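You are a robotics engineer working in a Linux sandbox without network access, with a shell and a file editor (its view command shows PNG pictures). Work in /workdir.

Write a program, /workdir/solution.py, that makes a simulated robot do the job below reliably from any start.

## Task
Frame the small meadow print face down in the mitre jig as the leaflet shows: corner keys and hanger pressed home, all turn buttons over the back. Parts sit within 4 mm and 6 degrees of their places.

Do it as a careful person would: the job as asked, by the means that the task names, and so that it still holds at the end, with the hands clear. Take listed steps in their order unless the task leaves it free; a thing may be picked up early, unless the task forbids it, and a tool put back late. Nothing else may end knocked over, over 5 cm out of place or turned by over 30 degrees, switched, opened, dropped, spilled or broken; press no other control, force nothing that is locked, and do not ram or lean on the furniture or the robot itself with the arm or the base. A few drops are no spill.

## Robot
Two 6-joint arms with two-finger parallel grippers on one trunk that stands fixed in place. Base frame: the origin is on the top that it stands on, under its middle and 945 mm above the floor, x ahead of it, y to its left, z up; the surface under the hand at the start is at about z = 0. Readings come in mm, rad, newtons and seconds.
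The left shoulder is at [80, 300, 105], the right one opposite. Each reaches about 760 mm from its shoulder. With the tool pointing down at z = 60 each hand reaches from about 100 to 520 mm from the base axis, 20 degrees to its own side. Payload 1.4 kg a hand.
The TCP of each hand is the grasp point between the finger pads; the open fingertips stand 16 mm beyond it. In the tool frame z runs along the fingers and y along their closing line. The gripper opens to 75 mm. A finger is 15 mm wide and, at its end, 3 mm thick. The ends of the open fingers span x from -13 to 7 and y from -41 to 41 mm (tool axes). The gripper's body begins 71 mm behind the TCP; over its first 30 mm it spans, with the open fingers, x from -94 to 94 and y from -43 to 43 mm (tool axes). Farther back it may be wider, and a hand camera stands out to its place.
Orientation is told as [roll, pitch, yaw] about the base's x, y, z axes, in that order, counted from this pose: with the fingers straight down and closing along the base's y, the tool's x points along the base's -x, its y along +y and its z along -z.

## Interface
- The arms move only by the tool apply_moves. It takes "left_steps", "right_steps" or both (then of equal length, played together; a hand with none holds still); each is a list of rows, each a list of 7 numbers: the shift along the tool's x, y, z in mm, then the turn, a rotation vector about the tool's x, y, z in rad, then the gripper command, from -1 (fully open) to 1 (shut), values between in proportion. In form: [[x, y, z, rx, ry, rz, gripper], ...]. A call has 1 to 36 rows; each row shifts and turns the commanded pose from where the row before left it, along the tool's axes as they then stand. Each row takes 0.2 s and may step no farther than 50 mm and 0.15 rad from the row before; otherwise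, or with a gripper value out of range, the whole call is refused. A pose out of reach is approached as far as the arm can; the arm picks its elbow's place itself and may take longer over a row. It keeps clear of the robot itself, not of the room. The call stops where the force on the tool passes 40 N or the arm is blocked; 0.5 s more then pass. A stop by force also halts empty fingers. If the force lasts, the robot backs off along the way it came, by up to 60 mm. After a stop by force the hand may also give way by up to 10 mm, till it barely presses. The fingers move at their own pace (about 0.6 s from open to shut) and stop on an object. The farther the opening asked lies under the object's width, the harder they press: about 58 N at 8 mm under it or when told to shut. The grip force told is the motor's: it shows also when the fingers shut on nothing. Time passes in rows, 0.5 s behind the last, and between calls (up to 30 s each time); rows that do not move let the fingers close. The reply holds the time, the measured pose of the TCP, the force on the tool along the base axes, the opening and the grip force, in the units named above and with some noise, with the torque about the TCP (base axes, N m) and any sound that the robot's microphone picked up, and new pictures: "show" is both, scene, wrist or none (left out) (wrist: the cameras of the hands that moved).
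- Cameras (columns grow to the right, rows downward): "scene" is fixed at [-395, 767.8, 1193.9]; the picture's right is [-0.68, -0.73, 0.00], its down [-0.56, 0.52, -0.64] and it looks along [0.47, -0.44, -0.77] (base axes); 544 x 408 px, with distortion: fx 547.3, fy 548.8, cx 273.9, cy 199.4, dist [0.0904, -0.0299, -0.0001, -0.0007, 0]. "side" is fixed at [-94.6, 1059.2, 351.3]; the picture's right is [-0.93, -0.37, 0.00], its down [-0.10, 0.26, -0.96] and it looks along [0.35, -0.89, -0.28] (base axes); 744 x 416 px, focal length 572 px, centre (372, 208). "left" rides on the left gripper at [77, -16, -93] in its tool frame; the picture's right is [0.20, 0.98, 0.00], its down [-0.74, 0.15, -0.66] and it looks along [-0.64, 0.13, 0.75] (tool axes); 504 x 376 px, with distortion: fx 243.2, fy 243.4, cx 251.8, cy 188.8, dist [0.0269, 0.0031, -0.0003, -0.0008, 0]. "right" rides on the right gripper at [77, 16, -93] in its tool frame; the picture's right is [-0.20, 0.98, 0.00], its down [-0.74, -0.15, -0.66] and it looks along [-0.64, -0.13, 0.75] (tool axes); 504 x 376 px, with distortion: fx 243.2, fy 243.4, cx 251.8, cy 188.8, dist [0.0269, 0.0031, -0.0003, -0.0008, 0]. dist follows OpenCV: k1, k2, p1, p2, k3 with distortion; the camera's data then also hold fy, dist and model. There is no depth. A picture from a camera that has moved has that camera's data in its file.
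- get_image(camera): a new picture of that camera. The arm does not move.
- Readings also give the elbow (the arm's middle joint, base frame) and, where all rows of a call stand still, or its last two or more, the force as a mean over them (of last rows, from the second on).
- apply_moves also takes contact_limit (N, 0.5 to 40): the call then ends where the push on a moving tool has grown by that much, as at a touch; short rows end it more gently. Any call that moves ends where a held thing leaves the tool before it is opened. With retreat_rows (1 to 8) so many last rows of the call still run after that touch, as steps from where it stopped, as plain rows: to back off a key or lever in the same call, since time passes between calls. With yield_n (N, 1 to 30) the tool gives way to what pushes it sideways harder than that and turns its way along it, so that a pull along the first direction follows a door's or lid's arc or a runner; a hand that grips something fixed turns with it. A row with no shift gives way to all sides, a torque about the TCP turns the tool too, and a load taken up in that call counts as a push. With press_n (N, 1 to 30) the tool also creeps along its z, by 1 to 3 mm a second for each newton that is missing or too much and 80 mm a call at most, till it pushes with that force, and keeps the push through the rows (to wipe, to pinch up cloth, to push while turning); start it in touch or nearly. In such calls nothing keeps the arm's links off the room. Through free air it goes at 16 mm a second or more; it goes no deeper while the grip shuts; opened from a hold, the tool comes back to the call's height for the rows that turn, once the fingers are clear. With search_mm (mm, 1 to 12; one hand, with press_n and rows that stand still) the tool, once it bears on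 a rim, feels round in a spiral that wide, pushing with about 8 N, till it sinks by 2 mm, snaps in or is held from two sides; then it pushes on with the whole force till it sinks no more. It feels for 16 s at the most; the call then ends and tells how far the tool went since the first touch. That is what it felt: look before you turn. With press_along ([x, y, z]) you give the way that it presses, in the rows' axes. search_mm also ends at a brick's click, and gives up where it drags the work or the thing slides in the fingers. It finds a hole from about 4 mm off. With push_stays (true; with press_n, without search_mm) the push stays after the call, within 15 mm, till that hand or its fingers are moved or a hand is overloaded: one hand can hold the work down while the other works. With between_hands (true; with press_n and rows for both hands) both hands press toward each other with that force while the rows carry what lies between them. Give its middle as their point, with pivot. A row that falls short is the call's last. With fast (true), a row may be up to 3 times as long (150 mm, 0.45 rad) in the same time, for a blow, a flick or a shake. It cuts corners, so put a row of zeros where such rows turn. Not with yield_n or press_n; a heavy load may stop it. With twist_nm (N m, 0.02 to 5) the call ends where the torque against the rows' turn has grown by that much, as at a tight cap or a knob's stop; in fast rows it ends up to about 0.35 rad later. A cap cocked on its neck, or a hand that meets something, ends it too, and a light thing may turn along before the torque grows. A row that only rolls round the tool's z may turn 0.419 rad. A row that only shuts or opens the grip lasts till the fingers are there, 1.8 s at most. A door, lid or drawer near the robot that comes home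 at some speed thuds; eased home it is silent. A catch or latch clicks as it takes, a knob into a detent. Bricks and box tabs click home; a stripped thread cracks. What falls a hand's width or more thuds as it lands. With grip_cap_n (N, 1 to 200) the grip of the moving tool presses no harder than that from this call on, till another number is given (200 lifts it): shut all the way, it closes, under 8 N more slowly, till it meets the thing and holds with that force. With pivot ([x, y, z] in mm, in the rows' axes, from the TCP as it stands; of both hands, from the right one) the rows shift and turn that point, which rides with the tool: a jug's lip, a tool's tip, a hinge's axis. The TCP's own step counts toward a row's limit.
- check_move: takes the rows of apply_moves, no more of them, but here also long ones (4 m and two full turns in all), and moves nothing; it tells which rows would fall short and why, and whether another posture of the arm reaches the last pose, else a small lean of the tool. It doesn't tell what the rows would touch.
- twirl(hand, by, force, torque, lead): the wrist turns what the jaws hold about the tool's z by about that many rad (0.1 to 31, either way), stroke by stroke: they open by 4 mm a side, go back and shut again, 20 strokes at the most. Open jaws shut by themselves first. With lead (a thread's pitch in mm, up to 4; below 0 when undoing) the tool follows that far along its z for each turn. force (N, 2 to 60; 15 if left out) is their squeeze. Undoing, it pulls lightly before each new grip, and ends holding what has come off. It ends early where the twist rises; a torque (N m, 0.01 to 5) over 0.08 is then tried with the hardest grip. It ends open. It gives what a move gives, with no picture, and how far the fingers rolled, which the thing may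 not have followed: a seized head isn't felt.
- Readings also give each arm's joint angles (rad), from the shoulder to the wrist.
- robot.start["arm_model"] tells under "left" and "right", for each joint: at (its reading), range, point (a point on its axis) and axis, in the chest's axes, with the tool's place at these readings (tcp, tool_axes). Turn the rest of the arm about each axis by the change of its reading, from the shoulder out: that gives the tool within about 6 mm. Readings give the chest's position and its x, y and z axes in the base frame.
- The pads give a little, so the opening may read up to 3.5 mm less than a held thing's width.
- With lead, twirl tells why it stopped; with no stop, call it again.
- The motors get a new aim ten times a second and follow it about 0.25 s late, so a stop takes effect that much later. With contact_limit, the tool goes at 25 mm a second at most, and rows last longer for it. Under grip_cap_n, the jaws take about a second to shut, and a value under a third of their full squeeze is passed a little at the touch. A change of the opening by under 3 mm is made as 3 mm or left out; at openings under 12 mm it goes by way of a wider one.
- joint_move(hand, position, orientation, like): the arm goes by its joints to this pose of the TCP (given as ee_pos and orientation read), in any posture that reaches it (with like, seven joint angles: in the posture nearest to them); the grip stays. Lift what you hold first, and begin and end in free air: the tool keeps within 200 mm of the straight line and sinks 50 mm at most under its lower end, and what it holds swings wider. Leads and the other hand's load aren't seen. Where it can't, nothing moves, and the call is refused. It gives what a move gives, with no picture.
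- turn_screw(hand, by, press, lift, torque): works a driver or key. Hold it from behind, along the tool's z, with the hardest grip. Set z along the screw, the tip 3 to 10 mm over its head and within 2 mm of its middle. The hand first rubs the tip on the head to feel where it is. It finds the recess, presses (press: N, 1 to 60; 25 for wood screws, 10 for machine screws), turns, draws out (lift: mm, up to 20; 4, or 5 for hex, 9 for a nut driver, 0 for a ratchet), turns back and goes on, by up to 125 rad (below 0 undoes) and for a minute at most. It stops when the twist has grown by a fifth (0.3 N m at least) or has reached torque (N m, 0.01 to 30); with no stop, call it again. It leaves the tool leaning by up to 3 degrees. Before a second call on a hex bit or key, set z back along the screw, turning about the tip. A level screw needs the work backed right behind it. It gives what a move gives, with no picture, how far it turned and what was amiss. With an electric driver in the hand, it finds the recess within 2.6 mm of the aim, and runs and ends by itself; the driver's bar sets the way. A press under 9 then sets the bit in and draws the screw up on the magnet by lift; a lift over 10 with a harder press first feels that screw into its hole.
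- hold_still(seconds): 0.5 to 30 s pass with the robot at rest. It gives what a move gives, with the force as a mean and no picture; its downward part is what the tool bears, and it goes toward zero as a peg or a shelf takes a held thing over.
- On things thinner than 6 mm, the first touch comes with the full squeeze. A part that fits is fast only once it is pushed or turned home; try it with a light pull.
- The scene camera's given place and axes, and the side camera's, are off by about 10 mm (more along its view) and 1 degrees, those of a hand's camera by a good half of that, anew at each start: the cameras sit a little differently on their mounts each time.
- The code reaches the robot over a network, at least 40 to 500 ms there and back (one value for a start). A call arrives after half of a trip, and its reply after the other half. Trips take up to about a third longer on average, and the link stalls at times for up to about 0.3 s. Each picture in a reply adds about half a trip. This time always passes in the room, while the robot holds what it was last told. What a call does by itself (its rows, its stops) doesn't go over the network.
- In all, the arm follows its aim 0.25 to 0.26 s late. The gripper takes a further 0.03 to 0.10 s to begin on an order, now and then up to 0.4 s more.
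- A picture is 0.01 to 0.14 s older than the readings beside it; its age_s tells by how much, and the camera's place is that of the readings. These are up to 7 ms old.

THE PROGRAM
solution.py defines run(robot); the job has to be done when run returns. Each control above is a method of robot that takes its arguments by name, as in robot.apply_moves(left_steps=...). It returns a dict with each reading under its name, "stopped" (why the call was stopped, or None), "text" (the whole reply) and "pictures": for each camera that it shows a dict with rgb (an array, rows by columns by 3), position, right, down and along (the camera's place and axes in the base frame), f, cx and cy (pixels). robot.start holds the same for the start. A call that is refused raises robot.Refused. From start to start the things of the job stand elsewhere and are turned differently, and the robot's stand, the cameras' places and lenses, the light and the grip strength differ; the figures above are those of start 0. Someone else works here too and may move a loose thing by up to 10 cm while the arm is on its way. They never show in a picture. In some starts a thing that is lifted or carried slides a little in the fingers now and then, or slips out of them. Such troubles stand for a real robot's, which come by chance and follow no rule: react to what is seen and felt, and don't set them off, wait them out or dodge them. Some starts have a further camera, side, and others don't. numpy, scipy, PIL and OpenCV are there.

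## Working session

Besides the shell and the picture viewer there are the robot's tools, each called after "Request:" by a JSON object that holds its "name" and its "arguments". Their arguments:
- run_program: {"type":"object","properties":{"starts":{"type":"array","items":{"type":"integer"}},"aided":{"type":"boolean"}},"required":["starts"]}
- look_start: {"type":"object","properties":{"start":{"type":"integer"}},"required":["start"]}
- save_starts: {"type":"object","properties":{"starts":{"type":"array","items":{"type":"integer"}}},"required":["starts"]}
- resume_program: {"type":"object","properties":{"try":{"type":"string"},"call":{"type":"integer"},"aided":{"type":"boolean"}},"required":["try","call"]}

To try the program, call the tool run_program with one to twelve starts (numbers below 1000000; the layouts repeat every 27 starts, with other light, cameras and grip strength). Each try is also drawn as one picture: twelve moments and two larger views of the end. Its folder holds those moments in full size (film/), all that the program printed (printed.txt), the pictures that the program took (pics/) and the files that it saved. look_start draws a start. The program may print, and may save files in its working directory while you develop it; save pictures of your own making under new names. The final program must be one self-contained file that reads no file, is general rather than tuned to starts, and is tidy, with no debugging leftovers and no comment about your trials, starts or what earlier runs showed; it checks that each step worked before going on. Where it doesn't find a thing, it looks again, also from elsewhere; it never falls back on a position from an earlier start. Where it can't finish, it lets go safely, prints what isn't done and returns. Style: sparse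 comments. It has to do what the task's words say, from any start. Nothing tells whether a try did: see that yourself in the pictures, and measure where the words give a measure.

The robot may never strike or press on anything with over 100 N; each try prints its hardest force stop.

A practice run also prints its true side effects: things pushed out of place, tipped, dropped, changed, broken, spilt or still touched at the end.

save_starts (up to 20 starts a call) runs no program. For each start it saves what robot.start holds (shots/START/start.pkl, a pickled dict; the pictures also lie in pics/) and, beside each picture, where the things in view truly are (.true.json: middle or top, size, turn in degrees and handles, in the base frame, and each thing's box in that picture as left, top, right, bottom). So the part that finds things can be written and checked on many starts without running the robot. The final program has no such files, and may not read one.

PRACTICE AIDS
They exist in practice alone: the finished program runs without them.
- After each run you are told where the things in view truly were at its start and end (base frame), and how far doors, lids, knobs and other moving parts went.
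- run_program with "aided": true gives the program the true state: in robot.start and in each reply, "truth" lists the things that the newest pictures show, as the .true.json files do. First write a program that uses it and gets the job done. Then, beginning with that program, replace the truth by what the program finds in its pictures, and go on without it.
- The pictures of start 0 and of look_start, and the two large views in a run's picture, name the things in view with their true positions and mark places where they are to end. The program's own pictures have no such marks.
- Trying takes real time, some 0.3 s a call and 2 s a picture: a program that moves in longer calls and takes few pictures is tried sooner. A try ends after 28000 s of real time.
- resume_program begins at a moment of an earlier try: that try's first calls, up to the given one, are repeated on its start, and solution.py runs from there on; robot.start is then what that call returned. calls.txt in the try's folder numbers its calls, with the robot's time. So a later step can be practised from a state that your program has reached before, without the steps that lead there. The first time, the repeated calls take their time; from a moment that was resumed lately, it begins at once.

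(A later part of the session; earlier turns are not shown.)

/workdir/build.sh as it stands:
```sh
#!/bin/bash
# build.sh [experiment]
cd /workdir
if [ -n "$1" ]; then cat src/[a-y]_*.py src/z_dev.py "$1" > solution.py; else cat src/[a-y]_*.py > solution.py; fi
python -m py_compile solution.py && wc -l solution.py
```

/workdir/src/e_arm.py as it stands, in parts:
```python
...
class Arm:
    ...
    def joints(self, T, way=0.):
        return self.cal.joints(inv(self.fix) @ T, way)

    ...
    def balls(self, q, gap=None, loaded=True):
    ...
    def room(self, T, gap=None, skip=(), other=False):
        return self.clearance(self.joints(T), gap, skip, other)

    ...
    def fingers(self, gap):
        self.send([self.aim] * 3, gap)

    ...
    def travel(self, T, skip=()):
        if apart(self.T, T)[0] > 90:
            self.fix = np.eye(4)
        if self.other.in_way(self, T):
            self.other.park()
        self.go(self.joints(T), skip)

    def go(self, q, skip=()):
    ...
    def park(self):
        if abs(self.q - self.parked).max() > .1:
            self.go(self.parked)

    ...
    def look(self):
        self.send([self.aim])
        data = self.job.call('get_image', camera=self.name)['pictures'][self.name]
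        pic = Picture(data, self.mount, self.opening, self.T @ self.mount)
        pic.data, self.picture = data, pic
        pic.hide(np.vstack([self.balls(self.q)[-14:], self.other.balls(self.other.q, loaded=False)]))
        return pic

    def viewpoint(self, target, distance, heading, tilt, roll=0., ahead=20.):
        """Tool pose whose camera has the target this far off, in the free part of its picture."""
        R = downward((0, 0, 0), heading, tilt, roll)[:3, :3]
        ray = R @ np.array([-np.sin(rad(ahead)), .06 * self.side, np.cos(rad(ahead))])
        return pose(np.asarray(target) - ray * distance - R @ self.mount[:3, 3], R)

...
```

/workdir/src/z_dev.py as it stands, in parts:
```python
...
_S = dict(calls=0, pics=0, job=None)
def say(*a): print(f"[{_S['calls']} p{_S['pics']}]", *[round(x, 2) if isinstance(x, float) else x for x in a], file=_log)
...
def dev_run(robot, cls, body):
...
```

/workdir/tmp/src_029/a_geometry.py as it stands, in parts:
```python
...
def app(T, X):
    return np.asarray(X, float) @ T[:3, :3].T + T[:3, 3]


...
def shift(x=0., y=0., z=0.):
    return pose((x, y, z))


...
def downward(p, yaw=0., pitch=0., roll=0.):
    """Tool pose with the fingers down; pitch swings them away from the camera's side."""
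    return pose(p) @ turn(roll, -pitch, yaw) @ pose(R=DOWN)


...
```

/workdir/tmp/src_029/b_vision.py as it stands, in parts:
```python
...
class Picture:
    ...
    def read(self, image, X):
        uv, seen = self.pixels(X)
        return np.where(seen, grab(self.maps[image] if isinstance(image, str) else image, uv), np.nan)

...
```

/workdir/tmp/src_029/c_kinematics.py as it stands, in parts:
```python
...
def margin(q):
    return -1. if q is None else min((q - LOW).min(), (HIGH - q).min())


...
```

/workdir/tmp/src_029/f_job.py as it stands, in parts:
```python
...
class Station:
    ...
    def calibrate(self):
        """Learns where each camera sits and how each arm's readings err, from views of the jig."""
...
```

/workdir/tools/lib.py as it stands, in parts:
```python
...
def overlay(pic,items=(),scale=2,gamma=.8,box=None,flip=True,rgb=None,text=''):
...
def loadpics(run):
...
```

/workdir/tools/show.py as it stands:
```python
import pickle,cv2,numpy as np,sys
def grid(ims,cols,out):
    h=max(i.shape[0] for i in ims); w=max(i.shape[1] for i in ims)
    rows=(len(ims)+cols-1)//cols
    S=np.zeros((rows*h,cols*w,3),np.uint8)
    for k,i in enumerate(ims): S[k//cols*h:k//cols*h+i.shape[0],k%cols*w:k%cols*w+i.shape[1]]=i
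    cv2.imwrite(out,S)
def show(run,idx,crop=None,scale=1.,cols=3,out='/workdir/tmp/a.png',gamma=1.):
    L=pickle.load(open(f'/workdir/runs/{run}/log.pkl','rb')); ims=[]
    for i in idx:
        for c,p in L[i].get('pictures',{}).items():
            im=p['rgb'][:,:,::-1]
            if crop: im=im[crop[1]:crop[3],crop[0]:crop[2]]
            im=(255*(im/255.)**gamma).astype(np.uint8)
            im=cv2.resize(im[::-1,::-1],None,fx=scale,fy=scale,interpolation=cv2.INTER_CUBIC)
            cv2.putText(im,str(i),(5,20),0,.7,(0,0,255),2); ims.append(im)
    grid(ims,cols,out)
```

Request:
{"name": "run_program", "arguments": {"starts": [1,6,8,27,29,37,41,42,43,44], "aided": true}}

```text
start 1: the program ran to its end; ended at 1414 s after 830 calls; force stops 0; side effects: none; picture: runs/034_start1/film.png
truly, at the start (base frame, mm): long walnut moulding middle [264.0, 86.0, 11.0], turned 8.0 degrees; short walnut moulding middle [497.0, 304.0, 11.0], turned 8.0 degrees; long walnut moulding middle [309.0, 456.0, 11.0], turned 13.0 degrees; short walnut moulding middle [319.0, 229.0, 11.0], turned -5.0 degrees; acrylic glazing middle [478.0, -410.0, 70.0], turned 15.0 degrees; window mount middle [496.0, -479.0, 70.0], turned 15.0 degrees; small meadow print middle [468.0, -375.0, 70.0], turned 15.0 degrees; foam filler sheet middle [487.0, -446.0, 70.0], turned 15.0 degrees; hardboard back middle [506.0, -517.0, 70.0], turned 15.0 degrees; dovetail key middle [177.0, -503.0, 8.0], turned 178.0 degrees; dovetail key middle [217.0, -246.0, 8.0], turned 38.0 degrees; dovetail key middle [262.0, -472.0, 8.0], turned 22.0 degrees; dovetail key middle [285.0, -312.0, 8.0], turned 165.0 degrees; press-on hanger middle [350.0, -568.0, 5.0], turned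 -145.0 degrees; sixth turn button middle [329.0, 230.0, 26.0], turned to 0.0 degrees (shut 0.0, open 110.0); third turn button middle [507.0, 307.0, 26.0], turned to 0.0 degrees (shut 0.0, open 110.0)
truly, at the end (base frame, mm): long walnut moulding middle [374.0, -85.0, 23.0], turned 90.0 degrees; short walnut moulding middle [301.0, 15.0, 23.0], turned 180.0 degrees; long walnut moulding middle [226.0, -86.0, 23.0], turned -90.0 degrees; short walnut moulding middle [299.0, -185.0, 23.0], turned 0.0 degrees; acrylic glazing middle [301.0, -85.0, 21.0], turned -91.0 degrees; window mount middle [300.0, -86.0, 23.0], turned -90.0 degrees; small meadow print middle [300.0, -86.0, 25.0], turned -90.0 degrees; foam filler sheet middle [299.0, -86.0, 28.0], turned -90.0 degrees; hardboard back middle [300.0, -86.0, 35.0], turned -90.0 degrees; dovetail key middle [225.0, 14.0, 28.0], turned 90.0 degrees; dovetail key middle [225.0, -185.0, 28.0], turned -1.0 degrees; dovetail key middle [374.0, -185.0, 28.0], turned 89.0 degrees; dovetail key middle [375.0, 15.0, 28.0], turned -180.0 degrees; press-on hanger middle [332.0, -86.0, 38.0], turned -89.0 degrees; wave print middle [293.0, 585.0, 21.0], turned -90.0 degrees; bow print middle [293.0, 675.0, 21.0], turned -90.0 degrees
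truly, parts that move: sixth turn button turns from 0 (shut) to 110 (open) degrees: 0 at the start, 0 to 89.3 on the way, 89.3 at the end; third turn button turns from 0 (shut) to 110 (open) degrees: 0 at the start, 0 to 89.5 on the way, 89.5 at the end; fourth turn button turns from 0 (shut) to 110 (open) degrees: 0 at the start, 0 to 89.3 on the way, 89.3 at the end; fifth turn button turns from 0 (shut) to 110 (open) degrees: 0 at the start, 0 to 89.7 on the way, 89.7 at the end; first turn button turns from 0 (shut) to 110 (open) degrees: 0 at the start, 0 to 89.8 on the way, 89.8 at the end; second turn button turns from 0 (shut) to 110 (open) degrees: 0 at the start, 0 to 89.9 on the way, 89.9 at the end
DONE

start 6: the program ran to its end; ended at 1599 s after 847 calls; force stops 0; side effects: none; picture: runs/034_start6/film.png
truly, at the start (base frame, mm): long walnut moulding middle [283.0, 121.0, 11.0], turned 14.0 degrees; short walnut moulding middle [338.0, 303.0, 11.0], turned -8.0 degrees; long walnut moulding middle [386.0, 377.0, 11.0], turned 0.0 degrees; short walnut moulding middle [333.0, 213.0, 11.0], turned -4.0 degrees; acrylic glazing middle [412.0, -379.0, 70.0], turned -11.0 degrees; window mount middle [398.0, -450.0, 70.0], turned -11.0 degrees; small meadow print middle [418.0, -344.0, 70.0], turned -11.0 degrees; foam filler sheet middle [404.0, -416.0, 70.0], turned -11.0 degrees; hardboard back middle [390.0, -488.0, 70.0], turned -11.0 degrees; dovetail key middle [447.0, -548.0, 8.0], turned 168.0 degrees; dovetail key middle [309.0, -275.0, 8.0], turned 74.0 degrees; dovetail key middle [395.0, -582.0, 8.0], turned 137.0 degrees; press-on hanger middle [260.0, -268.0, 5.0], turned -104.0 degrees; third turn button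 middle [348.0, 303.0, 26.0], turned to 0.0 degrees (shut 0.0, open 110.0); fifth turn button middle [435.0, 379.0, 26.0], turned to 0.0 degrees (shut 0.0, open 110.0); fourth turn button middle [356.0, 379.0, 26.0], turned to 0.0 degrees (shut 0.0, open 110.0)
truly, at the end (base frame, mm): long walnut moulding middle [374.0, -85.0, 23.0], turned 90.0 degrees; short walnut moulding middle [300.0, -185.0, 23.0], turned 0.0 degrees; long walnut moulding middle [226.0, -85.0, 23.0], turned -90.0 degrees; short walnut moulding middle [301.0, 15.0, 23.0], turned 180.0 degrees; acrylic glazing middle [301.0, -84.0, 21.0], turned -90.0 degrees; window mount middle [300.0, -86.0, 23.0], turned -90.0 degrees; small meadow print middle [300.0, -86.0, 25.0], turned -90.0 degrees; foam filler sheet middle [299.0, -86.0, 28.0], turned -90.0 degrees; hardboard back middle [300.0, -86.0, 35.0], turned -90.0 degrees; dovetail key middle [374.0, -185.0, 28.0], turned -90.0 degrees; dovetail key middle [226.0, 15.0, 28.0], turned -89.0 degrees; dovetail key middle [375.0, 15.0, 28.0], turned 180.0 degrees; press-on hanger middle [331.0, -86.0, 38.0], turned -90.0 degrees; wave print middle [293.0, 585.0, 21.0], turned -90.0 degrees; slotted sheet holder middle [405.0, -416.0, 13.0], turned -101.0 degrees; bow print middle [293.0, 675.0, 21.0], turned -90.0 degrees
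truly, parts that move: third turn button turns from 0 (shut) to 110 (open) degrees: 0 at the start, 0 to 89 on the way, 89 at the end; fifth turn button turns from 0 (shut) to 110 (open) degrees: 0 at the start, 0 to 89.6 on the way, 89.6 at the end; fourth turn button turns from 0 (shut) to 110 (open) degrees: 0 at the start, 0 to 89.4 on the way, 89.4 at the end; first turn button turns from 0 (shut) to 110 (open) degrees: 0 at the start, 0 to 89.3 on the way, 89.3 at the end; sixth turn button turns from 0 (shut) to 110 (open) degrees: 0 at the start, 0 to 89.6 on the way, 89.6 at the end; second turn button turns from 0 (shut) to 110 (open) degrees: 0 at the start, 0 to 90 on the way, 90 at the end
DONE

start 8: the program ran to its end; ended at 1572 s after 905 calls; force stops 0; side effects: none; picture: runs/034_start8/film.png
truly, at the start (base frame, mm): long walnut moulding middle [289.0, 147.0, 11.0], turned -2.0 degrees; short walnut moulding middle [375.0, 287.0, 11.0], turned -1.0 degrees; long walnut moulding middle [453.0, 390.0, 11.0], turned 21.0 degrees; short walnut moulding middle [267.0, 214.0, 11.0], turned 7.0 degrees; acrylic glazing middle [421.0, -389.0, 70.0], turned -3.0 degrees; window mount middle [417.0, -461.0, 70.0], turned -3.0 degrees; small meadow print middle [423.0, -353.0, 70.0], turned -3.0 degrees; foam filler sheet middle [419.0, -426.0, 70.0], turned -3.0 degrees; hardboard back middle [416.0, -500.0, 70.0], turned -3.0 degrees; dovetail key middle [216.0, -312.0, 8.0], turned -154.0 degrees; dovetail key middle [165.0, -196.0, 8.0], turned 175.0 degrees; dovetail key middle [488.0, -579.0, 8.0], turned -149.0 degrees; press-on hanger middle [389.0, -273.0, 5.0], turned 82.0 degrees; third turn button middle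 [385.0, 289.0, 26.0], turned to 0.0 degrees (shut 0.0, open 110.0); fourth turn button middle [425.0, 382.0, 26.0], turned to 0.0 degrees (shut 0.0, open 110.0); sixth turn button middle [277.0, 218.0, 26.0], turned to 0.0 degrees (shut 0.0, open 110.0)
truly, at the end (base frame, mm): long walnut moulding middle [374.0, -85.0, 23.0], turned 90.0 degrees; short walnut moulding middle [299.0, 14.0, 23.0], turned -180.0 degrees; long walnut moulding middle [226.0, -86.0, 23.0], turned -90.0 degrees; short walnut moulding middle [299.0, -185.0, 23.0], turned 0.0 degrees; acrylic glazing middle [299.0, -85.0, 21.0], turned -90.0 degrees; window mount middle [299.0, -85.0, 23.0], turned -91.0 degrees; small meadow print middle [299.0, -87.0, 25.0], turned -90.0 degrees; foam filler sheet middle [299.0, -86.0, 28.0], turned -90.0 degrees; hardboard back middle [299.0, -85.0, 35.0], turned -91.0 degrees; dovetail key middle [225.0, -185.0, 28.0], turned -179.0 degrees; dovetail key middle [374.0, 15.0, 28.0], turned 180.0 degrees; dovetail key middle [374.0, -185.0, 28.0], turned -89.0 degrees; dovetail key middle [225.0, 14.0, 28.0], turned -90.0 degrees; press-on hanger middle [331.0, -85.0, 38.0], turned -89.0 degrees; wave print middle [293.0, 585.0, 21.0], turned -90.0 degrees; slotted sheet holder middle [419.0, -426.0, 13.0], turned -93.0 degrees
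truly, parts that move: third turn button turns from 0 (shut) to 110 (open) degrees: 0 at the start, 0 to 89.3 on the way, 83.1 at the end; fourth turn button turns from 0 (shut) to 110 (open) degrees: 0 at the start, 0 to 89.3 on the way, 89.3 at the end; sixth turn button turns from 0 (shut) to 110 (open) degrees: 0 at the start, 0 to 89.6 on the way, 89.6 at the end; first turn button turns from 0 (shut) to 110 (open) degrees: 0 at the start, 0 to 90.1 on the way, 90.1 at the end; second turn button turns from 0 (shut) to 110 (open) degrees: 0 at the start, 0 to 89.7 on the way, 89.7 at the end; fifth turn button turns from 0 (shut) to 110 (open) degrees: 0 at the start, 0 to 89.6 on the way, 89.6 at the end
DONE

start 27: the program ran to its end; ended at 777 s after 470 calls; force stops 0; side effects: none; picture: runs/034_start27/film.png
truly, at the start (base frame, mm): long walnut moulding middle [353.0, 373.0, 11.0], turned -3.0 degrees; short walnut moulding middle [117.0, 434.0, 11.0], turned -170.0 degrees; long walnut moulding middle [257.0, 590.0, 11.0], turned 18.0 degrees; short walnut moulding middle [236.0, 303.0, 11.0], turned -171.0 degrees; acrylic glazing middle [468.0, -185.0, 70.0], turned -4.0 degrees; window mount middle [462.0, -256.0, 70.0], turned -4.0 degrees; small meadow print middle [470.0, -149.0, 70.0], turned -4.0 degrees; foam filler sheet middle [465.0, -222.0, 70.0], turned -4.0 degrees; hardboard back middle [459.0, -296.0, 70.0], turned -4.0 degrees; dovetail key middle [119.0, 3.0, 8.0], turned 127.0 degrees; dovetail key middle [128.0, -182.0, 8.0], turned 106.0 degrees; dovetail key middle [328.0, -236.0, 8.0], turned -19.0 degrees; dovetail key middle [249.0, -56.0, 8.0], turned -85.0 degrees; press-on hanger middle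 [384.0, -360.0, 5.0], turned -82.0 degrees; second turn button middle [403.0, 373.0, 26.0], turned to 0.0 degrees (shut 0.0, open 110.0); first turn button middle [324.0, 377.0, 26.0], turned to 0.0 degrees (shut 0.0, open 110.0)
truly, at the end (base frame, mm): long walnut moulding middle [374.0, 115.0, 23.0], turned 90.0 degrees; short walnut moulding middle [300.0, 215.0, 23.0], turned 180.0 degrees; long walnut moulding middle [226.0, 116.0, 23.0], turned -90.0 degrees; short walnut moulding middle [301.0, 16.0, 23.0], turned 0.0 degrees; acrylic glazing middle [468.0, -185.0, 70.0], turned -4.0 degrees; window mount middle [473.0, -256.0, 70.0], turned -4.0 degrees; small meadow print middle [471.0, -149.0, 70.0], turned -4.0 degrees; foam filler sheet middle [465.0, -222.0, 70.0], turned -4.0 degrees; hardboard back middle [459.0, -296.0, 70.0], turned -4.0 degrees; dovetail key middle [225.0, 216.0, 28.0], turned 90.0 degrees; dovetail key middle [375.0, 15.0, 28.0], turned 91.0 degrees; dovetail key middle [226.0, 16.0, 29.0], turned 0.0 degrees; dovetail key middle [374.0, 215.0, 28.0], turned 2.0 degrees; press-on hanger middle [384.0, -360.0, 5.0], turned -82.0 degrees; third turn button middle [289.0, 213.0, 38.0], turned to 0.0 degrees (shut 0.0, open 110.0); fourth turn button middle [228.0, 145.0, 38.0], turned to 0.0 degrees (shut 0.0, open 110.0)
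truly, parts that move: second turn button turns from 0 (shut) to 110 (open) degrees: 0 at the start, 0 to 0 on the way, 0 at the end; first turn button turns from 0 (shut) to 110 (open) degrees: 0 at the start, 0 to 0 on the way, 0 at the end; third turn button turns from 0 (shut) to 110 (open) degrees: 0 at the start, 0 to 0 on the way, 0 at the end; fourth turn button turns from 0 (shut) to 110 (open) degrees: 0 at the start, 0 to 0 on the way, 0 at the end; sixth turn button turns from 0 (shut) to 110 (open) degrees: 0 at the start, 0 to 0.1 on the way, 0.1 at the end; fifth turn button turns from 0 (shut) to 110 (open) degrees: 0 at the start, 0 to 0 on the way, 0 at the end
<run_path>.Failed: the right arm has no room at its goal

start 29: the program ran to its end; ended at 1506 s after 835 calls; force stops 0; side effects: none; picture: runs/034_start29/film.png
truly, at the start (base frame, mm): long walnut moulding middle [313.0, 233.0, 11.0], turned -6.0 degrees; short walnut moulding middle [356.0, 306.0, 11.0], turned -1.0 degrees; long walnut moulding middle [399.0, 440.0, 11.0], turned -30.0 degrees; short walnut moulding middle [250.0, 127.0, 11.0], turned 10.0 degrees; acrylic glazing middle [464.0, -398.0, 70.0], turned 18.0 degrees; window mount middle [485.0, -467.0, 70.0], turned 18.0 degrees; small meadow print middle [453.0, -365.0, 70.0], turned 18.0 degrees; foam filler sheet middle [475.0, -434.0, 70.0], turned 18.0 degrees; hardboard back middle [497.0, -504.0, 70.0], turned 18.0 degrees; dovetail key middle [335.0, -472.0, 8.0], turned -69.0 degrees; dovetail key middle [248.0, -455.0, 8.0], turned 114.0 degrees; dovetail key middle [111.0, -184.0, 8.0], turned 1.0 degrees; dovetail key middle [391.0, -238.0, 8.0], turned 142.0 degrees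; press-on hanger middle [118.0, -528.0, 5.0], turned 91.0 degrees; third turn button middle [367.0, 308.0, 26.0], turned to 0.0 degrees (shut 0.0, open 110.0); second turn button middle [362.0, 231.0, 26.0], turned to 0.0 degrees (shut 0.0, open 110.0)
truly, at the end (base frame, mm): long walnut moulding middle [374.0, -86.0, 23.0], turned 90.0 degrees; short walnut moulding middle [301.0, 14.0, 23.0], turned 180.0 degrees; long walnut moulding middle [226.0, -86.0, 23.0], turned -90.0 degrees; short walnut moulding middle [299.0, -185.0, 23.0], turned 0.0 degrees; acrylic glazing middle [299.0, -86.0, 21.0], turned -90.0 degrees; window mount middle [299.0, -87.0, 23.0], turned -90.0 degrees; small meadow print middle [301.0, -86.0, 25.0], turned -91.0 degrees; foam filler sheet middle [299.0, -87.0, 28.0], turned -90.0 degrees; hardboard back middle [299.0, -86.0, 35.0], turned -90.0 degrees; dovetail key middle [225.0, 14.0, 29.0], turned 88.0 degrees; dovetail key middle [375.0, 14.0, 28.0], turned -180.0 degrees; dovetail key middle [374.0, -186.0, 28.0], turned -90.0 degrees; dovetail key middle [225.0, -185.0, 28.0], turned 179.0 degrees; press-on hanger middle [330.0, -87.0, 38.0], turned -90.0 degrees; wave print middle [293.0, 585.0, 21.0], turned -90.0 degrees; bow print middle [293.0, 675.0, 21.0], turned -90.0 degrees
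truly, parts that move: third turn button turns from 0 (shut) to 110 (open) degrees: 0 at the start, 0 to 89.7 on the way, 89.7 at the end; second turn button turns from 0 (shut) to 110 (open) degrees: 0 at the start, 0 to 89.8 on the way, 89.8 at the end; fourth turn button turns from 0 (shut) to 110 (open) degrees: 0 at the start, 0 to 89.6 on the way, 89.6 at the end; first turn button turns from 0 (shut) to 110 (open) degrees: 0 at the start, 0 to 89.7 on the way, 89.7 at the end; sixth turn button turns from 0 (shut) to 110 (open) degrees: 0 at the start, 0 to 89.3 on the way, 88.5 at the end; fifth turn button turns from 0 (shut) to 110 (open) degrees: 0 at the start, 0 to 89.4 on the way, 89.4 at the end
DONE

start 37: the program ran to its end; ended at 1428 s after 899 calls; force stops 0; side effects: none; picture: runs/034_start37/film.png
truly, at the start (base frame, mm): long walnut moulding middle [299.0, 358.0, 11.0], turned 2.0 degrees; short walnut moulding middle [367.0, 502.0, 11.0], turned 1.0 degrees; long walnut moulding middle [466.0, 614.0, 11.0], turned -147.0 degrees; short walnut moulding middle [386.0, 427.0, 11.0], turned 1.0 degrees; acrylic glazing middle [468.0, -203.0, 70.0], turned 1.0 degrees; window mount middle [468.0, -273.0, 70.0], turned 0.0 degrees; small meadow print middle [468.0, -167.0, 70.0], turned 0.0 degrees; foam filler sheet middle [468.0, -240.0, 70.0], turned 1.0 degrees; hardboard back middle [469.0, -314.0, 70.0], turned 0.0 degrees; dovetail key middle [132.0, 68.0, 8.0], turned -35.0 degrees; dovetail key middle [381.0, -386.0, 8.0], turned -65.0 degrees; dovetail key middle [226.0, -284.0, 8.0], turned -92.0 degrees; dovetail key middle [240.0, -87.0, 8.0], turned 96.0 degrees; press-on hanger middle [363.0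, -74.0, 5.0], turned 38.0 degrees; second turn button middle [348.0, 362.0, 26.0], turned to 0.0 degrees (shut 0.0, open 110.0); slotted sheet holder middle [468.0, -240.0, 13.0], turned -90.0 degrees
truly, at the end (base frame, mm): long walnut moulding middle [374.0, 115.0, 23.0], turned 90.0 degrees; short walnut moulding middle [300.0, 215.0, 23.0], turned 180.0 degrees; long walnut moulding middle [226.0, 115.0, 23.0], turned -90.0 degrees; short walnut moulding middle [300.0, 15.0, 23.0], turned 0.0 degrees; acrylic glazing middle [300.0, 114.0, 21.0], turned -90.0 degrees; window mount middle [301.0, 114.0, 23.0], turned -90.0 degrees; small meadow print middle [299.0, 114.0, 25.0], turned -90.0 degrees; foam filler sheet middle [302.0, 115.0, 28.0], turned -90.0 degrees; hardboard back middle [301.0, 116.0, 35.0], turned -90.0 degrees; dovetail key middle [375.0, 15.0, 28.0], turned 89.0 degrees; dovetail key middle [225.0, 15.0, 28.0], turned 0.0 degrees; dovetail key middle [225.0, 215.0, 28.0], turned -91.0 degrees; dovetail key middle [375.0, 215.0, 28.0], turned -180.0 degrees; press-on hanger middle [332.0, 116.0, 38.0], turned -89.0 degrees; third turn button middle [300.0, 202.0, 38.0], turned to 90.1 degrees (shut 0.0, open 110.0); fourth turn button middle [238.0, 154.0, 38.0], turned to 90.0 degrees (shut 0.0, open 110.0)
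truly, parts that move: second turn button turns from 0 (shut) to 110 (open) degrees: 0 at the start, 0 to 89.7 on the way, 89.7 at the end; first turn button turns from 0 (shut) to 110 (open) degrees: 0 at the start, 0 to 89.9 on the way, 89.9 at the end; sixth turn button turns from 0 (shut) to 110 (open) degrees: 0 at the start, 0 to 89.8 on the way, 89.8 at the end; third turn button turns from 0 (shut) to 110 (open) degrees: 0 at the start, 0 to 90.1 on the way, 90.1 at the end; fifth turn button turns from 0 (shut) to 110 (open) degrees: 0 at the start, 0 to 89.8 on the way, 89.8 at the end; fourth turn button turns from 0 (shut) to 110 (open) degrees: 0 at the start, 0 to 90 on the way, 90 at the end
DONE

start 41: the program ran to its end; ended at 1644 s after 1018 calls; force stops 0; side effects: none; picture: runs/034_start41/film.png
truly, at the start (base frame, mm): long walnut moulding middle [301.0, 338.0, 11.0], turned 16.0 degrees; short walnut moulding middle [331.0, 545.0, 11.0], turned -6.0 degrees; long walnut moulding middle [484.0, 632.0, 11.0], turned -12.0 degrees; short walnut moulding middle [454.0, 450.0, 11.0], turned -1.0 degrees; acrylic glazing middle [446.0, -178.0, 70.0], turned 2.0 degrees; window mount middle [448.0, -248.0, 70.0], turned 2.0 degrees; small meadow print middle [445.0, -142.0, 70.0], turned 2.0 degrees; foam filler sheet middle [447.0, -215.0, 70.0], turned 2.0 degrees; hardboard back middle [449.0, -289.0, 70.0], turned 2.0 degrees; dovetail key middle [187.0, -70.0, 8.0], turned 149.0 degrees; dovetail key middle [177.0, -209.0, 8.0], turned 80.0 degrees; dovetail key middle [489.0, -352.0, 8.0], turned 55.0 degrees; dovetail key middle [250.0, -262.0, 8.0], turned -7.0 degrees; second turn button middle [348.0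, 354.0, 26.0], turned to 0.0 degrees (shut 0.0, open 110.0); slotted sheet holder middle [447.0, -215.0, 13.0], turned -88.0 degrees; first turn button middle [272.0, 332.0, 26.0], turned to 0.0 degrees (shut 0.0, open 110.0)
truly, at the end (base frame, mm): long walnut moulding middle [374.0, 115.0, 23.0], turned 90.0 degrees; short walnut moulding middle [300.0, 15.0, 23.0], turned 0.0 degrees; long walnut moulding middle [226.0, 114.0, 23.0], turned -90.0 degrees; short walnut moulding middle [300.0, 214.0, 23.0], turned 180.0 degrees; acrylic glazing middle [300.0, 114.0, 21.0], turned -90.0 degrees; window mount middle [300.0, 114.0, 23.0], turned -90.0 degrees; small meadow print middle [300.0, 114.0, 25.0], turned -89.0 degrees; foam filler sheet middle [299.0, 115.0, 28.0], turned -90.0 degrees; hardboard back middle [301.0, 115.0, 35.0], turned -90.0 degrees; dovetail key middle [375.0, 215.0, 28.0], turned 1.0 degrees; dovetail key middle [375.0, 15.0, 28.0], turned 88.0 degrees; dovetail key middle [225.0, 15.0, 28.0], turned 0.0 degrees; dovetail key middle [226.0, 214.0, 28.0], turned -90.0 degrees; press-on hanger middle [332.0, 115.0, 38.0], turned -90.0 degrees; sixth turn button middle [300.0, 202.0, 38.0], turned to 90.0 degrees (shut 0.0, open 110.0); fourth turn button middle [238.0, 154.0, 38.0], turned to 89.5 degrees (shut 0.0, open 110.0)
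truly, parts that move: second turn button turns from 0 (shut) to 110 (open) degrees: 0 at the start, 0 to 89.6 on the way, 89.6 at the end; first turn button turns from 0 (shut) to 110 (open) degrees: 0 at the start, 0 to 89.7 on the way, 89.7 at the end; third turn button turns from 0 (shut) to 110 (open) degrees: 0 at the start, 0 to 89.5 on the way, 89.5 at the end; sixth turn button turns from 0 (shut) to 110 (open) degrees: 0 at the start, 0 to 90 on the way, 90 at the end; fourth turn button turns from 0 (shut) to 110 (open) degrees: 0 at the start, 0 to 89.5 on the way, 89.5 at the end; fifth turn button turns from 0 (shut) to 110 (open) degrees: 0 at the start, 0 to 89.4 on the way, 89.4 at the end
DONE

start 42: the program ran to its end; ended at 984 s after 573 calls; force stops 0; side effects: none; picture: runs/034_start42/film.png
truly, at the start (base frame, mm): long walnut moulding middle [268.0, 167.0, 11.0], turned 35.0 degrees; short walnut moulding middle [344.0, 288.0, 11.0], turned -3.0 degrees; long walnut moulding middle [420.0, 350.0, 11.0], turned -2.0 degrees; short walnut moulding middle [390.0, 440.0, 11.0], turned -4.0 degrees; acrylic glazing middle [474.0, -411.0, 70.0], turned 13.0 degrees; window mount middle [489.0, -482.0, 70.0], turned 13.0 degrees; small meadow print middle [466.0, -376.0, 70.0], turned 13.0 degrees; foam filler sheet middle [482.0, -448.0, 70.0], turned 13.0 degrees; hardboard back middle [498.0, -520.0, 70.0], turned 13.0 degrees; dovetail key middle [332.0, -413.0, 8.0], turned 103.0 degrees; dovetail key middle [229.0, -225.0, 8.0], turned 47.0 degrees; dovetail key middle [296.0, -342.0, 8.0], turned 31.0 degrees; dovetail key middle [306.0, -490.0, 8.0], turned 137.0 degrees; press-on hanger middle [306.0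, -552.0, 5.0], turned -168.0 degrees; third turn button middle [355.0, 289.0, 26.0], turned to 0.0 degrees (shut 0.0, open 110.0); fourth turn button middle [391.0, 353.0, 26.0], turned to 0.0 degrees (shut 0.0, open 110.0)
truly, at the end (base frame, mm): long walnut moulding middle [374.0, -85.0, 23.0], turned 90.0 degrees; short walnut moulding middle [300.0, -185.0, 23.0], turned 0.0 degrees; long walnut moulding middle [226.0, -85.0, 23.0], turned -90.0 degrees; short walnut moulding middle [300.0, 15.0, 23.0], turned -180.0 degrees; acrylic glazing middle [479.0, -412.0, 70.0], turned 12.0 degrees; window mount middle [494.0, -483.0, 70.0], turned 12.0 degrees; small meadow print middle [476.0, -378.0, 70.0], turned 12.0 degrees; foam filler sheet middle [487.0, -449.0, 70.0], turned 12.0 degrees; hardboard back middle [502.0, -522.0, 70.0], turned 12.0 degrees; dovetail key middle [226.0, -185.0, 28.0], turned 180.0 degrees; dovetail key middle [225.0, 15.0, 29.0], turned 90.0 degrees; dovetail key middle [374.0, 16.0, 28.0], turned -180.0 degrees; dovetail key middle [375.0, -185.0, 28.0], turned 90.0 degrees; press-on hanger middle [306.0, -552.0, 5.0], turned -168.0 degrees; wave print middle [293.0, 585.0, 21.0], turned -90.0 degrees; bow print middle [293.0, 675.0, 21.0], turned -90.0 degrees
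truly, parts that move: third turn button turns from 0 (shut) to 110 (open) degrees: 0 at the start, 0 to 0 on the way, 0 at the end; fourth turn button turns from 0 (shut) to 110 (open) degrees: 0 at the start, 0 to 0 on the way, 0 at the end; sixth turn button turns from 0 (shut) to 110 (open) degrees: 0 at the start, 0 to 0 on the way, 0 at the end; first turn button turns from 0 (shut) to 110 (open) degrees: 0 at the start, 0 to 0 on the way, 0 at the end; second turn button turns from 0 (shut) to 110 (open) degrees: 0 at the start, 0 to 0 on the way, 0 at the end; fifth turn button turns from 0 (shut) to 110 (open) degrees: 0 at the start, 0 to 0 on the way, 0 at the end
<run_path>.Failed: not found: key

start 43: the program ran to its end; ended at 1413 s after 885 calls; force stops 0; side effects: none; picture: runs/034_start43/film.png
truly, at the start (base frame, mm): long walnut moulding middle [272.0, 419.0, 11.0], turned -7.0 degrees; short walnut moulding middle [398.0, 496.0, 11.0], turned -10.0 degrees; long walnut moulding middle [493.0, 618.0, 11.0], turned 32.0 degrees; short walnut moulding middle [310.0, 293.0, 11.0], turned -3.0 degrees; acrylic glazing middle [470.0, -217.0, 70.0], turned -2.0 degrees; window mount middle [468.0, -289.0, 70.0], turned -2.0 degrees; small meadow print middle [472.0, -181.0, 70.0], turned -2.0 degrees; foam filler sheet middle [469.0, -254.0, 70.0], turned -2.0 degrees; hardboard back middle [466.0, -328.0, 70.0], turned -2.0 degrees; dovetail key middle [226.0, -157.0, 8.0], turned -56.0 degrees; dovetail key middle [105.0, -70.0, 8.0], turned 158.0 degrees; dovetail key middle [165.0, -180.0, 8.0], turned -35.0 degrees; dovetail key middle [359.0, -88.0, 8.0], turned -21.0 degrees; press-on hanger middle [323.0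, -253.0, 5.0], turned 83.0 degrees; sixth turn button middle [320.0, 294.0, 26.0], turned to 0.0 degrees (shut 0.0, open 110.0); second turn button middle [322.0, 415.0, 26.0], turned to 0.0 degrees (shut 0.0, open 110.0)
truly, at the end (base frame, mm): long walnut moulding middle [374.0, 115.0, 23.0], turned 90.0 degrees; short walnut moulding middle [300.0, 214.0, 23.0], turned 180.0 degrees; long walnut moulding middle [226.0, 114.0, 23.0], turned -90.0 degrees; short walnut moulding middle [300.0, 15.0, 23.0], turned 0.0 degrees; acrylic glazing middle [300.0, 114.0, 21.0], turned -90.0 degrees; window mount middle [300.0, 114.0, 23.0], turned -90.0 degrees; small meadow print middle [301.0, 114.0, 25.0], turned -90.0 degrees; foam filler sheet middle [300.0, 114.0, 28.0], turned -90.0 degrees; hardboard back middle [302.0, 115.0, 35.0], turned -90.0 degrees; dovetail key middle [375.0, 215.0, 28.0], turned -178.0 degrees; dovetail key middle [375.0, 15.0, 28.0], turned 90.0 degrees; dovetail key middle [225.0, 214.0, 28.0], turned 90.0 degrees; press-on hanger middle [333.0, 115.0, 38.0], turned -89.0 degrees; third turn button middle [300.0, 202.0, 38.0], turned to 89.9 degrees (shut 0.0, open 110.0); fourth turn button middle [238.0, 154.0, 38.0], turned to 89.5 degrees (shut 0.0, open 110.0); second turn button middle [362.0, 154.0, 38.0], turned to 89.5 degrees (shut 0.0, open 110.0)
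truly, parts that move: sixth turn button turns from 0 (shut) to 110 (open) degrees: 0 at the start, 0 to 89.8 on the way, 89.8 at the end; second turn button turns from 0 (shut) to 110 (open) degrees: 0 at the start, 0 to 89.5 on the way, 89.5 at the end; first turn button turns from 0 (shut) to 110 (open) degrees: 0 at the start, 0 to 89.5 on the way, 89.5 at the end; fourth turn button turns from 0 (shut) to 110 (open) degrees: 0 at the start, 0 to 89.5 on the way, 89.5 at the end; fifth turn button turns from 0 (shut) to 110 (open) degrees: 0 at the start, 0 to 89.7 on the way, 89.7 at the end; third turn button turns from 0 (shut) to 110 (open) degrees: 0 at the start, 0 to 89.9 on the way, 89.9 at the end
DONE

start 44: the simulator could not run this start; take another
```

```bash
cd /workdir; for s in 27 42; do echo == $s; grep -E "plan|TROUBLE|patch|CHECK|ODD|racked|draw|Failed" runs/034_start$s/log.txt | grep -v "heard" | cut -c1-200 | tail -22; done; grep -A14 -m1 "Traceback" runs/034_start27/log.txt | grep File; echo; grep -E "TROUBLE|dragged" runs/034_start{1,6,8,29,37,41,43}/log.txt | cut -c1-200
```

```text
== 27
[149 p33] plan long [352.38 374.38   0.  ] 4.26 left 4 [374.1  115.19  12.  ] 90.2 True
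[178 p37] plan long [256.26 590.84   0.  ] 2.0 left 0 [226.1  114.66  12.  ] -89.8 True
[207 p41] plan short [200.08 434.17   0.  ] 2.0 left 5 [299.75 214.42  12.  ] -179.8 True
[238 p45] CHECKPOINT lay_mouldings t 438.9
[248 p48] plan key [250.21 -56.41   0.  ] 6.61 left 5 [374.35 215.29  28.  ] 135.2 True
[291 p52] plan key [ 130.5  -183.37    0.  ] 15.87 right 5 [300.3   59.93  17.1 ] 30.2 False
[314 p55] plan key [300.57  58.09  17.1 ] 5.93 left 6 [375.05  15.09  28.  ] 45.2 True
[350 p59] plan key [118.82   2.68   0.  ] 18.9 left 60 [299.91 169.92  17.1 ] 60.2 False
[371 p63] plan key [300.26 169.32  17.1 ] 5.89 left 5 [225.15 214.76  28.  ] 45.2 True
[410 p67] plan key [ 328.98 -236.2     0.  ] 11.71 right 8 [225.85  14.56  28.  ] 135.2 True
[424 p69] TROUBLE the key was missed
[427 p70] plan key [ 327.79 -236.98    0.  ] 17.45 right 8 [225.85  14.56  28.  ] 135.2 True
[469 p76] CHECKPOINT set_keys t 770.7
[469 p76] draw glazing 10 [4, 5, 10, 11, 12, 17, 18, 19, 24, 25, 26, 27]
    self.draw(name)
  File "solution.py", line 1758, in draw
    raise Failed(f'the {self.name} arm has no room at its goal')
<run_path>.Failed: the right arm has no room at its goal
    self.draw(name)
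  File "solution.py", line 1758, in draw
    raise Failed(f'the {self.name} arm has no room at its goal')
<run_path>.Failed: the right arm has no room at its goal
== 42
[165 p33] plan long [422.44 350.85   0.  ] 2.52 left 0 [226.39 -84.45  12.  ] -90.1 True
[194 p37] plan short [393.12 440.98   0.  ] 10.38 left 14 [300.57  14.92  12.  ] 179.9 True
[225 p41] CHECKPOINT lay_mouldings t 404.0
[228 p42] patch [ 331.43 -413.54    7.  ]
[231 p43] plan key [ 294.91 -341.06    0.  ] 6.14 right 1 [375.17  15.39  28.  ] -45.1 True
[283 p47] plan key [ 306.09 -490.06    0.  ] 6.94 right 6 [ 374.81 -184.81   28.  ] 44.9 True
[333 p51] plan key [ 332.1 -413.2    0. ] 10.78 right 8 [225.97  15.65  28.  ] -135.1 True
[347 p53] TROUBLE the key was missed
[350 p54] plan key [ 227.86 -223.77    0.  ] 14.42 right 3 [225.97  15.65  28.  ] 44.9 True
[407 p60] TROUBLE not home
[407 p60] plan key [ 331.46 -412.55    0.  ] 18.88 right 60 [ 300.29 -139.58   17.1 ] 179.9 False
[430 p64] patch [ 301.91 -142.81   24.1 ]
[434 p65] plan key [ 300.48 -140.78   17.1 ] 5.4 right 0 [ 225.61 -184.55   28.  ] -45.1 True
[481 p69] TROUBLE no way [('key', array([225.72,  16.25,  20.63]))]
[484 p70] patch [223.59   7.95  41.  ]
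[531 p85] patch [219.69 -71.37  41.  ]
[534 p86] patch [321.86  40.21   7.  ]
[538 p87] patch [247.18  37.77   7.  ]
    raise Failed('not found: ' + ', '.join(name for name, n in wanted.items() if len(self.named(name)) < n))
<run_path>.Failed: not found: key
    raise Failed('not found: ' + ', '.join(name for name, n in wanted.items() if len(self.named(name)) < n))
<run_path>.Failed: not found: key
  File "solution.py", line 2151, in body
  File "solution.py", line 1960, in lay_sheets
  File "solution.py", line 1943, in lay_sheet
  File "solution.py", line 1758, in draw
  File "solution.py", line 887, in travel

runs/034_start1/log.txt:[651 p91] dragged [-2.11 -1.71  6.12 -0.8   0.42  0.36] [-1.6  5.2  2.8]
runs/034_start1/log.txt:[664 p93] dragged [-4.12 -4.39  6.64 -0.54  0.83  0.02] [-2.   5.9  1.1]
runs/034_start6/log.txt:[373 p58] TROUBLE the key was missed
runs/034_start29/log.txt:[93 p25] TROUBLE the short was missed
runs/034_start37/log.txt:[737 p97] dragged [-2.88 -3.11  5.92 -1.29 -0.24 -0.15] [-0.9  3.6  3.3]
runs/034_start37/log.txt:[750 p99] dragged [-5.03 -6.91  5.96 -0.6   0.   -0.15] [-2.6  4.5  2.6]
runs/034_start41/log.txt:[637 p85] dragged [ 0.11 -2.04 -7.42 -1.33  0.43 -0.02] [ 1.8  1.2 15.1]
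runs/034_start41/log.txt:[650 p87] dragged [-2.92 -3.63 -7.11 -2.54 -0.91  0.08] [-2.6  3.9 12.9]
runs/034_start41/log.txt:[663 p89] dragged [-10.61 -15.88  10.38  -0.54  -0.47  -0.31] [-1.2  1.8  0.6]
runs/034_start41/log.txt:[778 p101] dragged [-1.22 -3.22  5.54 -1.4   0.66  0.21] [-1.9  4.1  4. ]
runs/034_start41/log.txt:[791 p103] dragged [-4.49 -4.45  5.78 -1.5  -0.03 -0.19] [-1.9  4.3  3.1]
runs/034_start43/log.txt:[173 p36] TROUBLE not home
```

```bash
cd /workdir && awk -F'[][ ]' '$2>=333 && $2<=408' runs/034_start42/log.txt | grep -v anchor | cut -c1-190; echo; awk -F'[][ ]' '$2>=410 && $2<=440' runs/034_start27/log.txt | grep -v anchor| cut -c1-190
```

```text
[333 p51] plan key [ 332.1 -413.2    0. ] 10.78 right 8 [225.97  15.65  28.  ] -135.1 True
[336 p52] refit 1.0 41 [ 0.27 -0.03 -0.54 -0.12  0.05 -0.06]
[339 p53] refit 1.0 41 [-0.25 -0.89 -0.69 -0.04  0.08  0.73]
[347 p53] TROUBLE the key was missed
[350 p54] plan key [ 227.86 -223.77    0.  ] 14.42 right 3 [225.97  15.65  28.  ] 44.9 True
[353 p55] refit 0.9 37 [ 1.24 -0.85 -0.01  0.07  0.08 -0.01]
[356 p56] refit 1.0 41 [-0.04 -0.   -0.14  0.02  0.07  0.52]
[359 p56] grip 18.7 [ 0.77  1.12  0.34 -0.33  0.03  0.38]
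[363 p57] hold 1.0 22 [-1.02 -0.01 -0.07  0.   -0.    0.  ]
[363 p57] slot 1.0 58 [-0.1  -0.74 -0.04  0.    0.    0.07]
[364 p57] offset [ 0.19  0.75  0.81  0.07 -0.02 -0.12] [-0.3  0.5  1.1]
[366 p58] hold 1.0 22 [-0.28  0.01 -0.1   0.01 -0.   -0.  ]
[366 p58] slot 1.0 57 [ 0.37 -1.12 -0.09  0.    0.   -0.17]
[376 p58] dip 9 [-0.19 -0.2   0.  ] 3.61
[377 p58] dipped [0.34 0.09 0.  ] 0.2 [-0.22 10.58 -0.33 -1.36 -0.43  0.14] [-1.6 -1.9  0.7]
[378 p58] offset [ 0.51  0.23  4.89  0.23 -0.51 -0.46] [2.9 1.  7.4]
[380 p58] offset [ 1.39  0.98 -2.82  0.4  -0.69  0.51] [-0.1  0.8 -0.4]
[384 p58] tips [-1.17  1.25 -1.05  0.04  0.06 -0.24] [3.5 3.1 2.5]
[390 p58] push 12.0 [2.6 0.4 6.5] [228.17  16.15  36.39] False
[391 p58] push 24.0 [ 3.9 -0.3 12.9] [227.37  17.28  35.38] False
[392 p58] push 36.0 [ 3.4 -2.5 17.5] [226.54  18.3   34.93] False
[393 p58] push 46.42 [ 2.2 -5.7 21.8] [226.25  18.53  34.2 ] False
[394 p58] push 53.25 [ 2.4 -7.3 25.5] [226.38  18.66  33.87] False
[395 p58] push 57.0 [ 3.  -8.5 26.7] [226.14  18.38  31.77] False
[396 p58] push 60.0 [ 3.3 -8.9 27.1] [226.14  18.19  30.78] False
[397 p58] push 63.0 [ 3.6 -9.8 28. ] [226.09  17.97  30.43] False
[398 p58] push 66.0 [  3.2 -10.5  30.7] [225.25  17.17  29.12] False
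[407 p60] refit 1.0 44 [-0.03  2.45  0.63 -1.16 -0.35  0.17]
[407 p60] key [-0.03  2.45  0.63 -1.16 -0.35  0.17]
[407 p60] TROUBLE not home
[407 p60] plan key [ 331.46 -412.55    0.  ] 18.88 right 60 [ 300.29 -139.58   17.1 ] 179.9 False

[410 p67] plan key [ 328.98 -236.2     0.  ] 11.71 right 8 [225.85  14.56  28.  ] 135.2 True
[413 p68] refit 1.0 40 [-0.56 -0.83  1.12 -0.06  0.02 -1.32]
[416 p69] refit 1.0 39 [-0.52 -0.4   0.89 -0.03  0.04 -0.78]
[424 p69] TROUBLE the key was missed
[427 p70] plan key [ 327.79 -236.98    0.  ] 17.45 right 8 [225.85  14.56  28.  ] 135.2 True
[430 p71] refit 1.0 45 [ 0.63 -2.81  0.92 -0.08 -0.06  0.44]
[433 p72] refit 1.0 39 [-0.74  0.2   0.86 -0.02  0.05 -0.43]
[436 p72] grip 18.7 [ 1.04 -0.22  0.78 -0.12  0.39 -0.12]
[440 p73] hold 0.9 18 [-2.55 -0.01  0.38  0.    0.01  0.  ]
[440 p73] slot 0.91 49 [0.16 0.32 0.   0.   0.   0.16]
```

```bash
cd /workdir && rm -f tmp/a.png; python - <<'E'
exec(open('/workdir/tools/lib.py').read())
P=loadpics('034_start42'); Q=loadpics('034_start27')
grid([overlay(P[i],scale=1,text=i) for i in (52,53,54)]+[overlay(Q[i],scale=1,text=i) for i in (68,69,70)],3,'/workdir/tmp/a.png')
E
```

```text
(no output)
```

View /workdir/tmp/a.png

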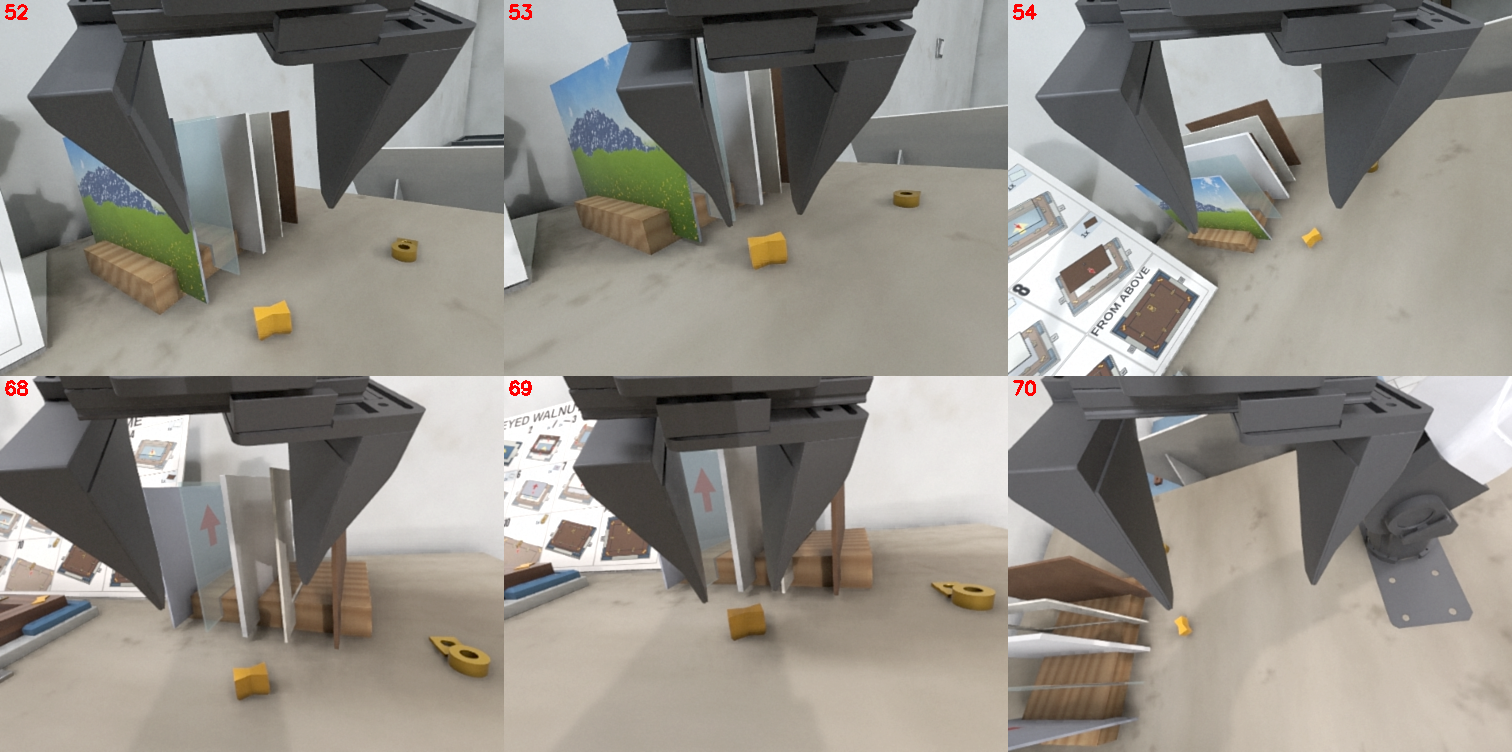

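```bash
cd /workdir && cat > dev/x35.py <<'E'
def body(job):
    job.calibrate()
    L, R = job.left, job.right
    out = []
    for gap, heading, pitch, roll, view in ((35, -90, 35, 0, (90, 30)), (35, 0, 20, 0, (90, 30)), (35, -45, 60, 0, (90, 45)), (75, -90, 35, 0, (90, 45)), (35, -90, 88, 0, (90, 60)), (35, -20, 30, -50, (90, 45)), (0, -135, 30, 0, (70, 40))):
        try:
            T = downward((330, 90, 190), heading, pitch, roll) @ shift(z=70)
            T = shift(z=max(0, 160 - T[2, 3])) @ T
            L.gap = gap
            R.park(); L.travel(T); L.fingers(gap)
            target = app(L.T, (-35, 0, -85))
            for dist in 230, 280, 330:
                V = R.viewpoint(target, dist, view[0], view[1], 0, 20)
                if margin(R.joints(V)) > .03 and R.room(V, other=True) > 25: break
            else:
                say('no view'); continue
            R.go(R.joints(V)); R.look()
            out.append((_S['pics'], L.T, L.opening, L.q, L.balls(L.q, loaded=False)))
        except Failed as e: say('TROUBLE', e)
    pickle.dump(out, open('hand.pkl', 'wb'))
def run(robot): dev_run(robot, Framer, body)
E
./build.sh dev/x35.py
```

```text
2164 solution.py
```

Request:
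{"name": "run_program", "arguments": {"starts": [42], "aided": true}}

```text
start 42: the program ran to its end; ended at 170 s after 83 calls; force stops 0; side effects: none; picture: runs/035_start42/film.png
truly, at the start (base frame, mm): long walnut moulding middle [268.0, 167.0, 11.0], turned 35.0 degrees; short walnut moulding middle [344.0, 288.0, 11.0], turned -3.0 degrees; long walnut moulding middle [420.0, 350.0, 11.0], turned -2.0 degrees; short walnut moulding middle [390.0, 440.0, 11.0], turned -4.0 degrees; acrylic glazing middle [474.0, -411.0, 70.0], turned 13.0 degrees; window mount middle [489.0, -482.0, 70.0], turned 13.0 degrees; small meadow print middle [466.0, -376.0, 70.0], turned 13.0 degrees; foam filler sheet middle [482.0, -448.0, 70.0], turned 13.0 degrees; hardboard back middle [498.0, -520.0, 70.0], turned 13.0 degrees; dovetail key middle [332.0, -413.0, 8.0], turned 103.0 degrees; dovetail key middle [229.0, -225.0, 8.0], turned 47.0 degrees; dovetail key middle [296.0, -342.0, 8.0], turned 31.0 degrees; dovetail key middle [306.0, -490.0, 8.0], turned 137.0 degrees; press-on hanger middle [306.0, -552.0, 5.0], turned -168.0 degrees; third turn button middle [355.0, 289.0, 26.0], turned to 0.0 degrees (shut 0.0, open 110.0); fourth turn button middle [391.0, 353.0, 26.0], turned to 0.0 degrees (shut 0.0, open 110.0)
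truly, at the end (base frame, mm): long walnut moulding middle [268.0, 167.0, 11.0], turned 35.0 degrees; short walnut moulding middle [344.0, 288.0, 11.0], turned -3.0 degrees; long walnut moulding middle [420.0, 350.0, 11.0], turned -2.0 degrees; short walnut moulding middle [390.0, 440.0, 11.0], turned -4.0 degrees; acrylic glazing middle [474.0, -411.0, 70.0], turned 13.0 degrees; window mount middle [489.0, -482.0, 70.0], turned 13.0 degrees; small meadow print middle [466.0, -376.0, 70.0], turned 13.0 degrees; foam filler sheet middle [482.0, -448.0, 70.0], turned 13.0 degrees; hardboard back middle [498.0, -520.0, 70.0], turned 13.0 degrees; dovetail key middle [332.0, -413.0, 8.0], turned 103.0 degrees; dovetail key middle [229.0, -225.0, 8.0], turned 47.0 degrees; dovetail key middle [296.0, -342.0, 8.0], turned 31.0 degrees; dovetail key middle [306.0, -490.0, 8.0], turned 137.0 degrees; press-on hanger middle [306.0, -552.0, 5.0], turned -168.0 degrees; first turn button middle [243.0, 152.0, 26.0], turned to 0.0 degrees (shut 0.0, open 110.0); second turn button middle [307.0, 197.0, 26.0], turned to 0.0 degrees (shut 0.0, open 110.0)
truly, parts that move: third turn button turns from 0 (shut) to 110 (open) degrees: 0 at the start, 0 to 0 on the way, 0 at the end; fourth turn button turns from 0 (shut) to 110 (open) degrees: 0 at the start, 0 to 0 on the way, 0 at the end; sixth turn button turns from 0 (shut) to 110 (open) degrees: 0 at the start, 0 to 0 on the way, 0 at the end; first turn button turns from 0 (shut) to 110 (open) degrees: 0 at the start, 0 to 0 on the way, 0 at the end; second turn button turns from 0 (shut) to 110 (open) degrees: 0 at the start, 0 to 0 on the way, 0 at the end
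```

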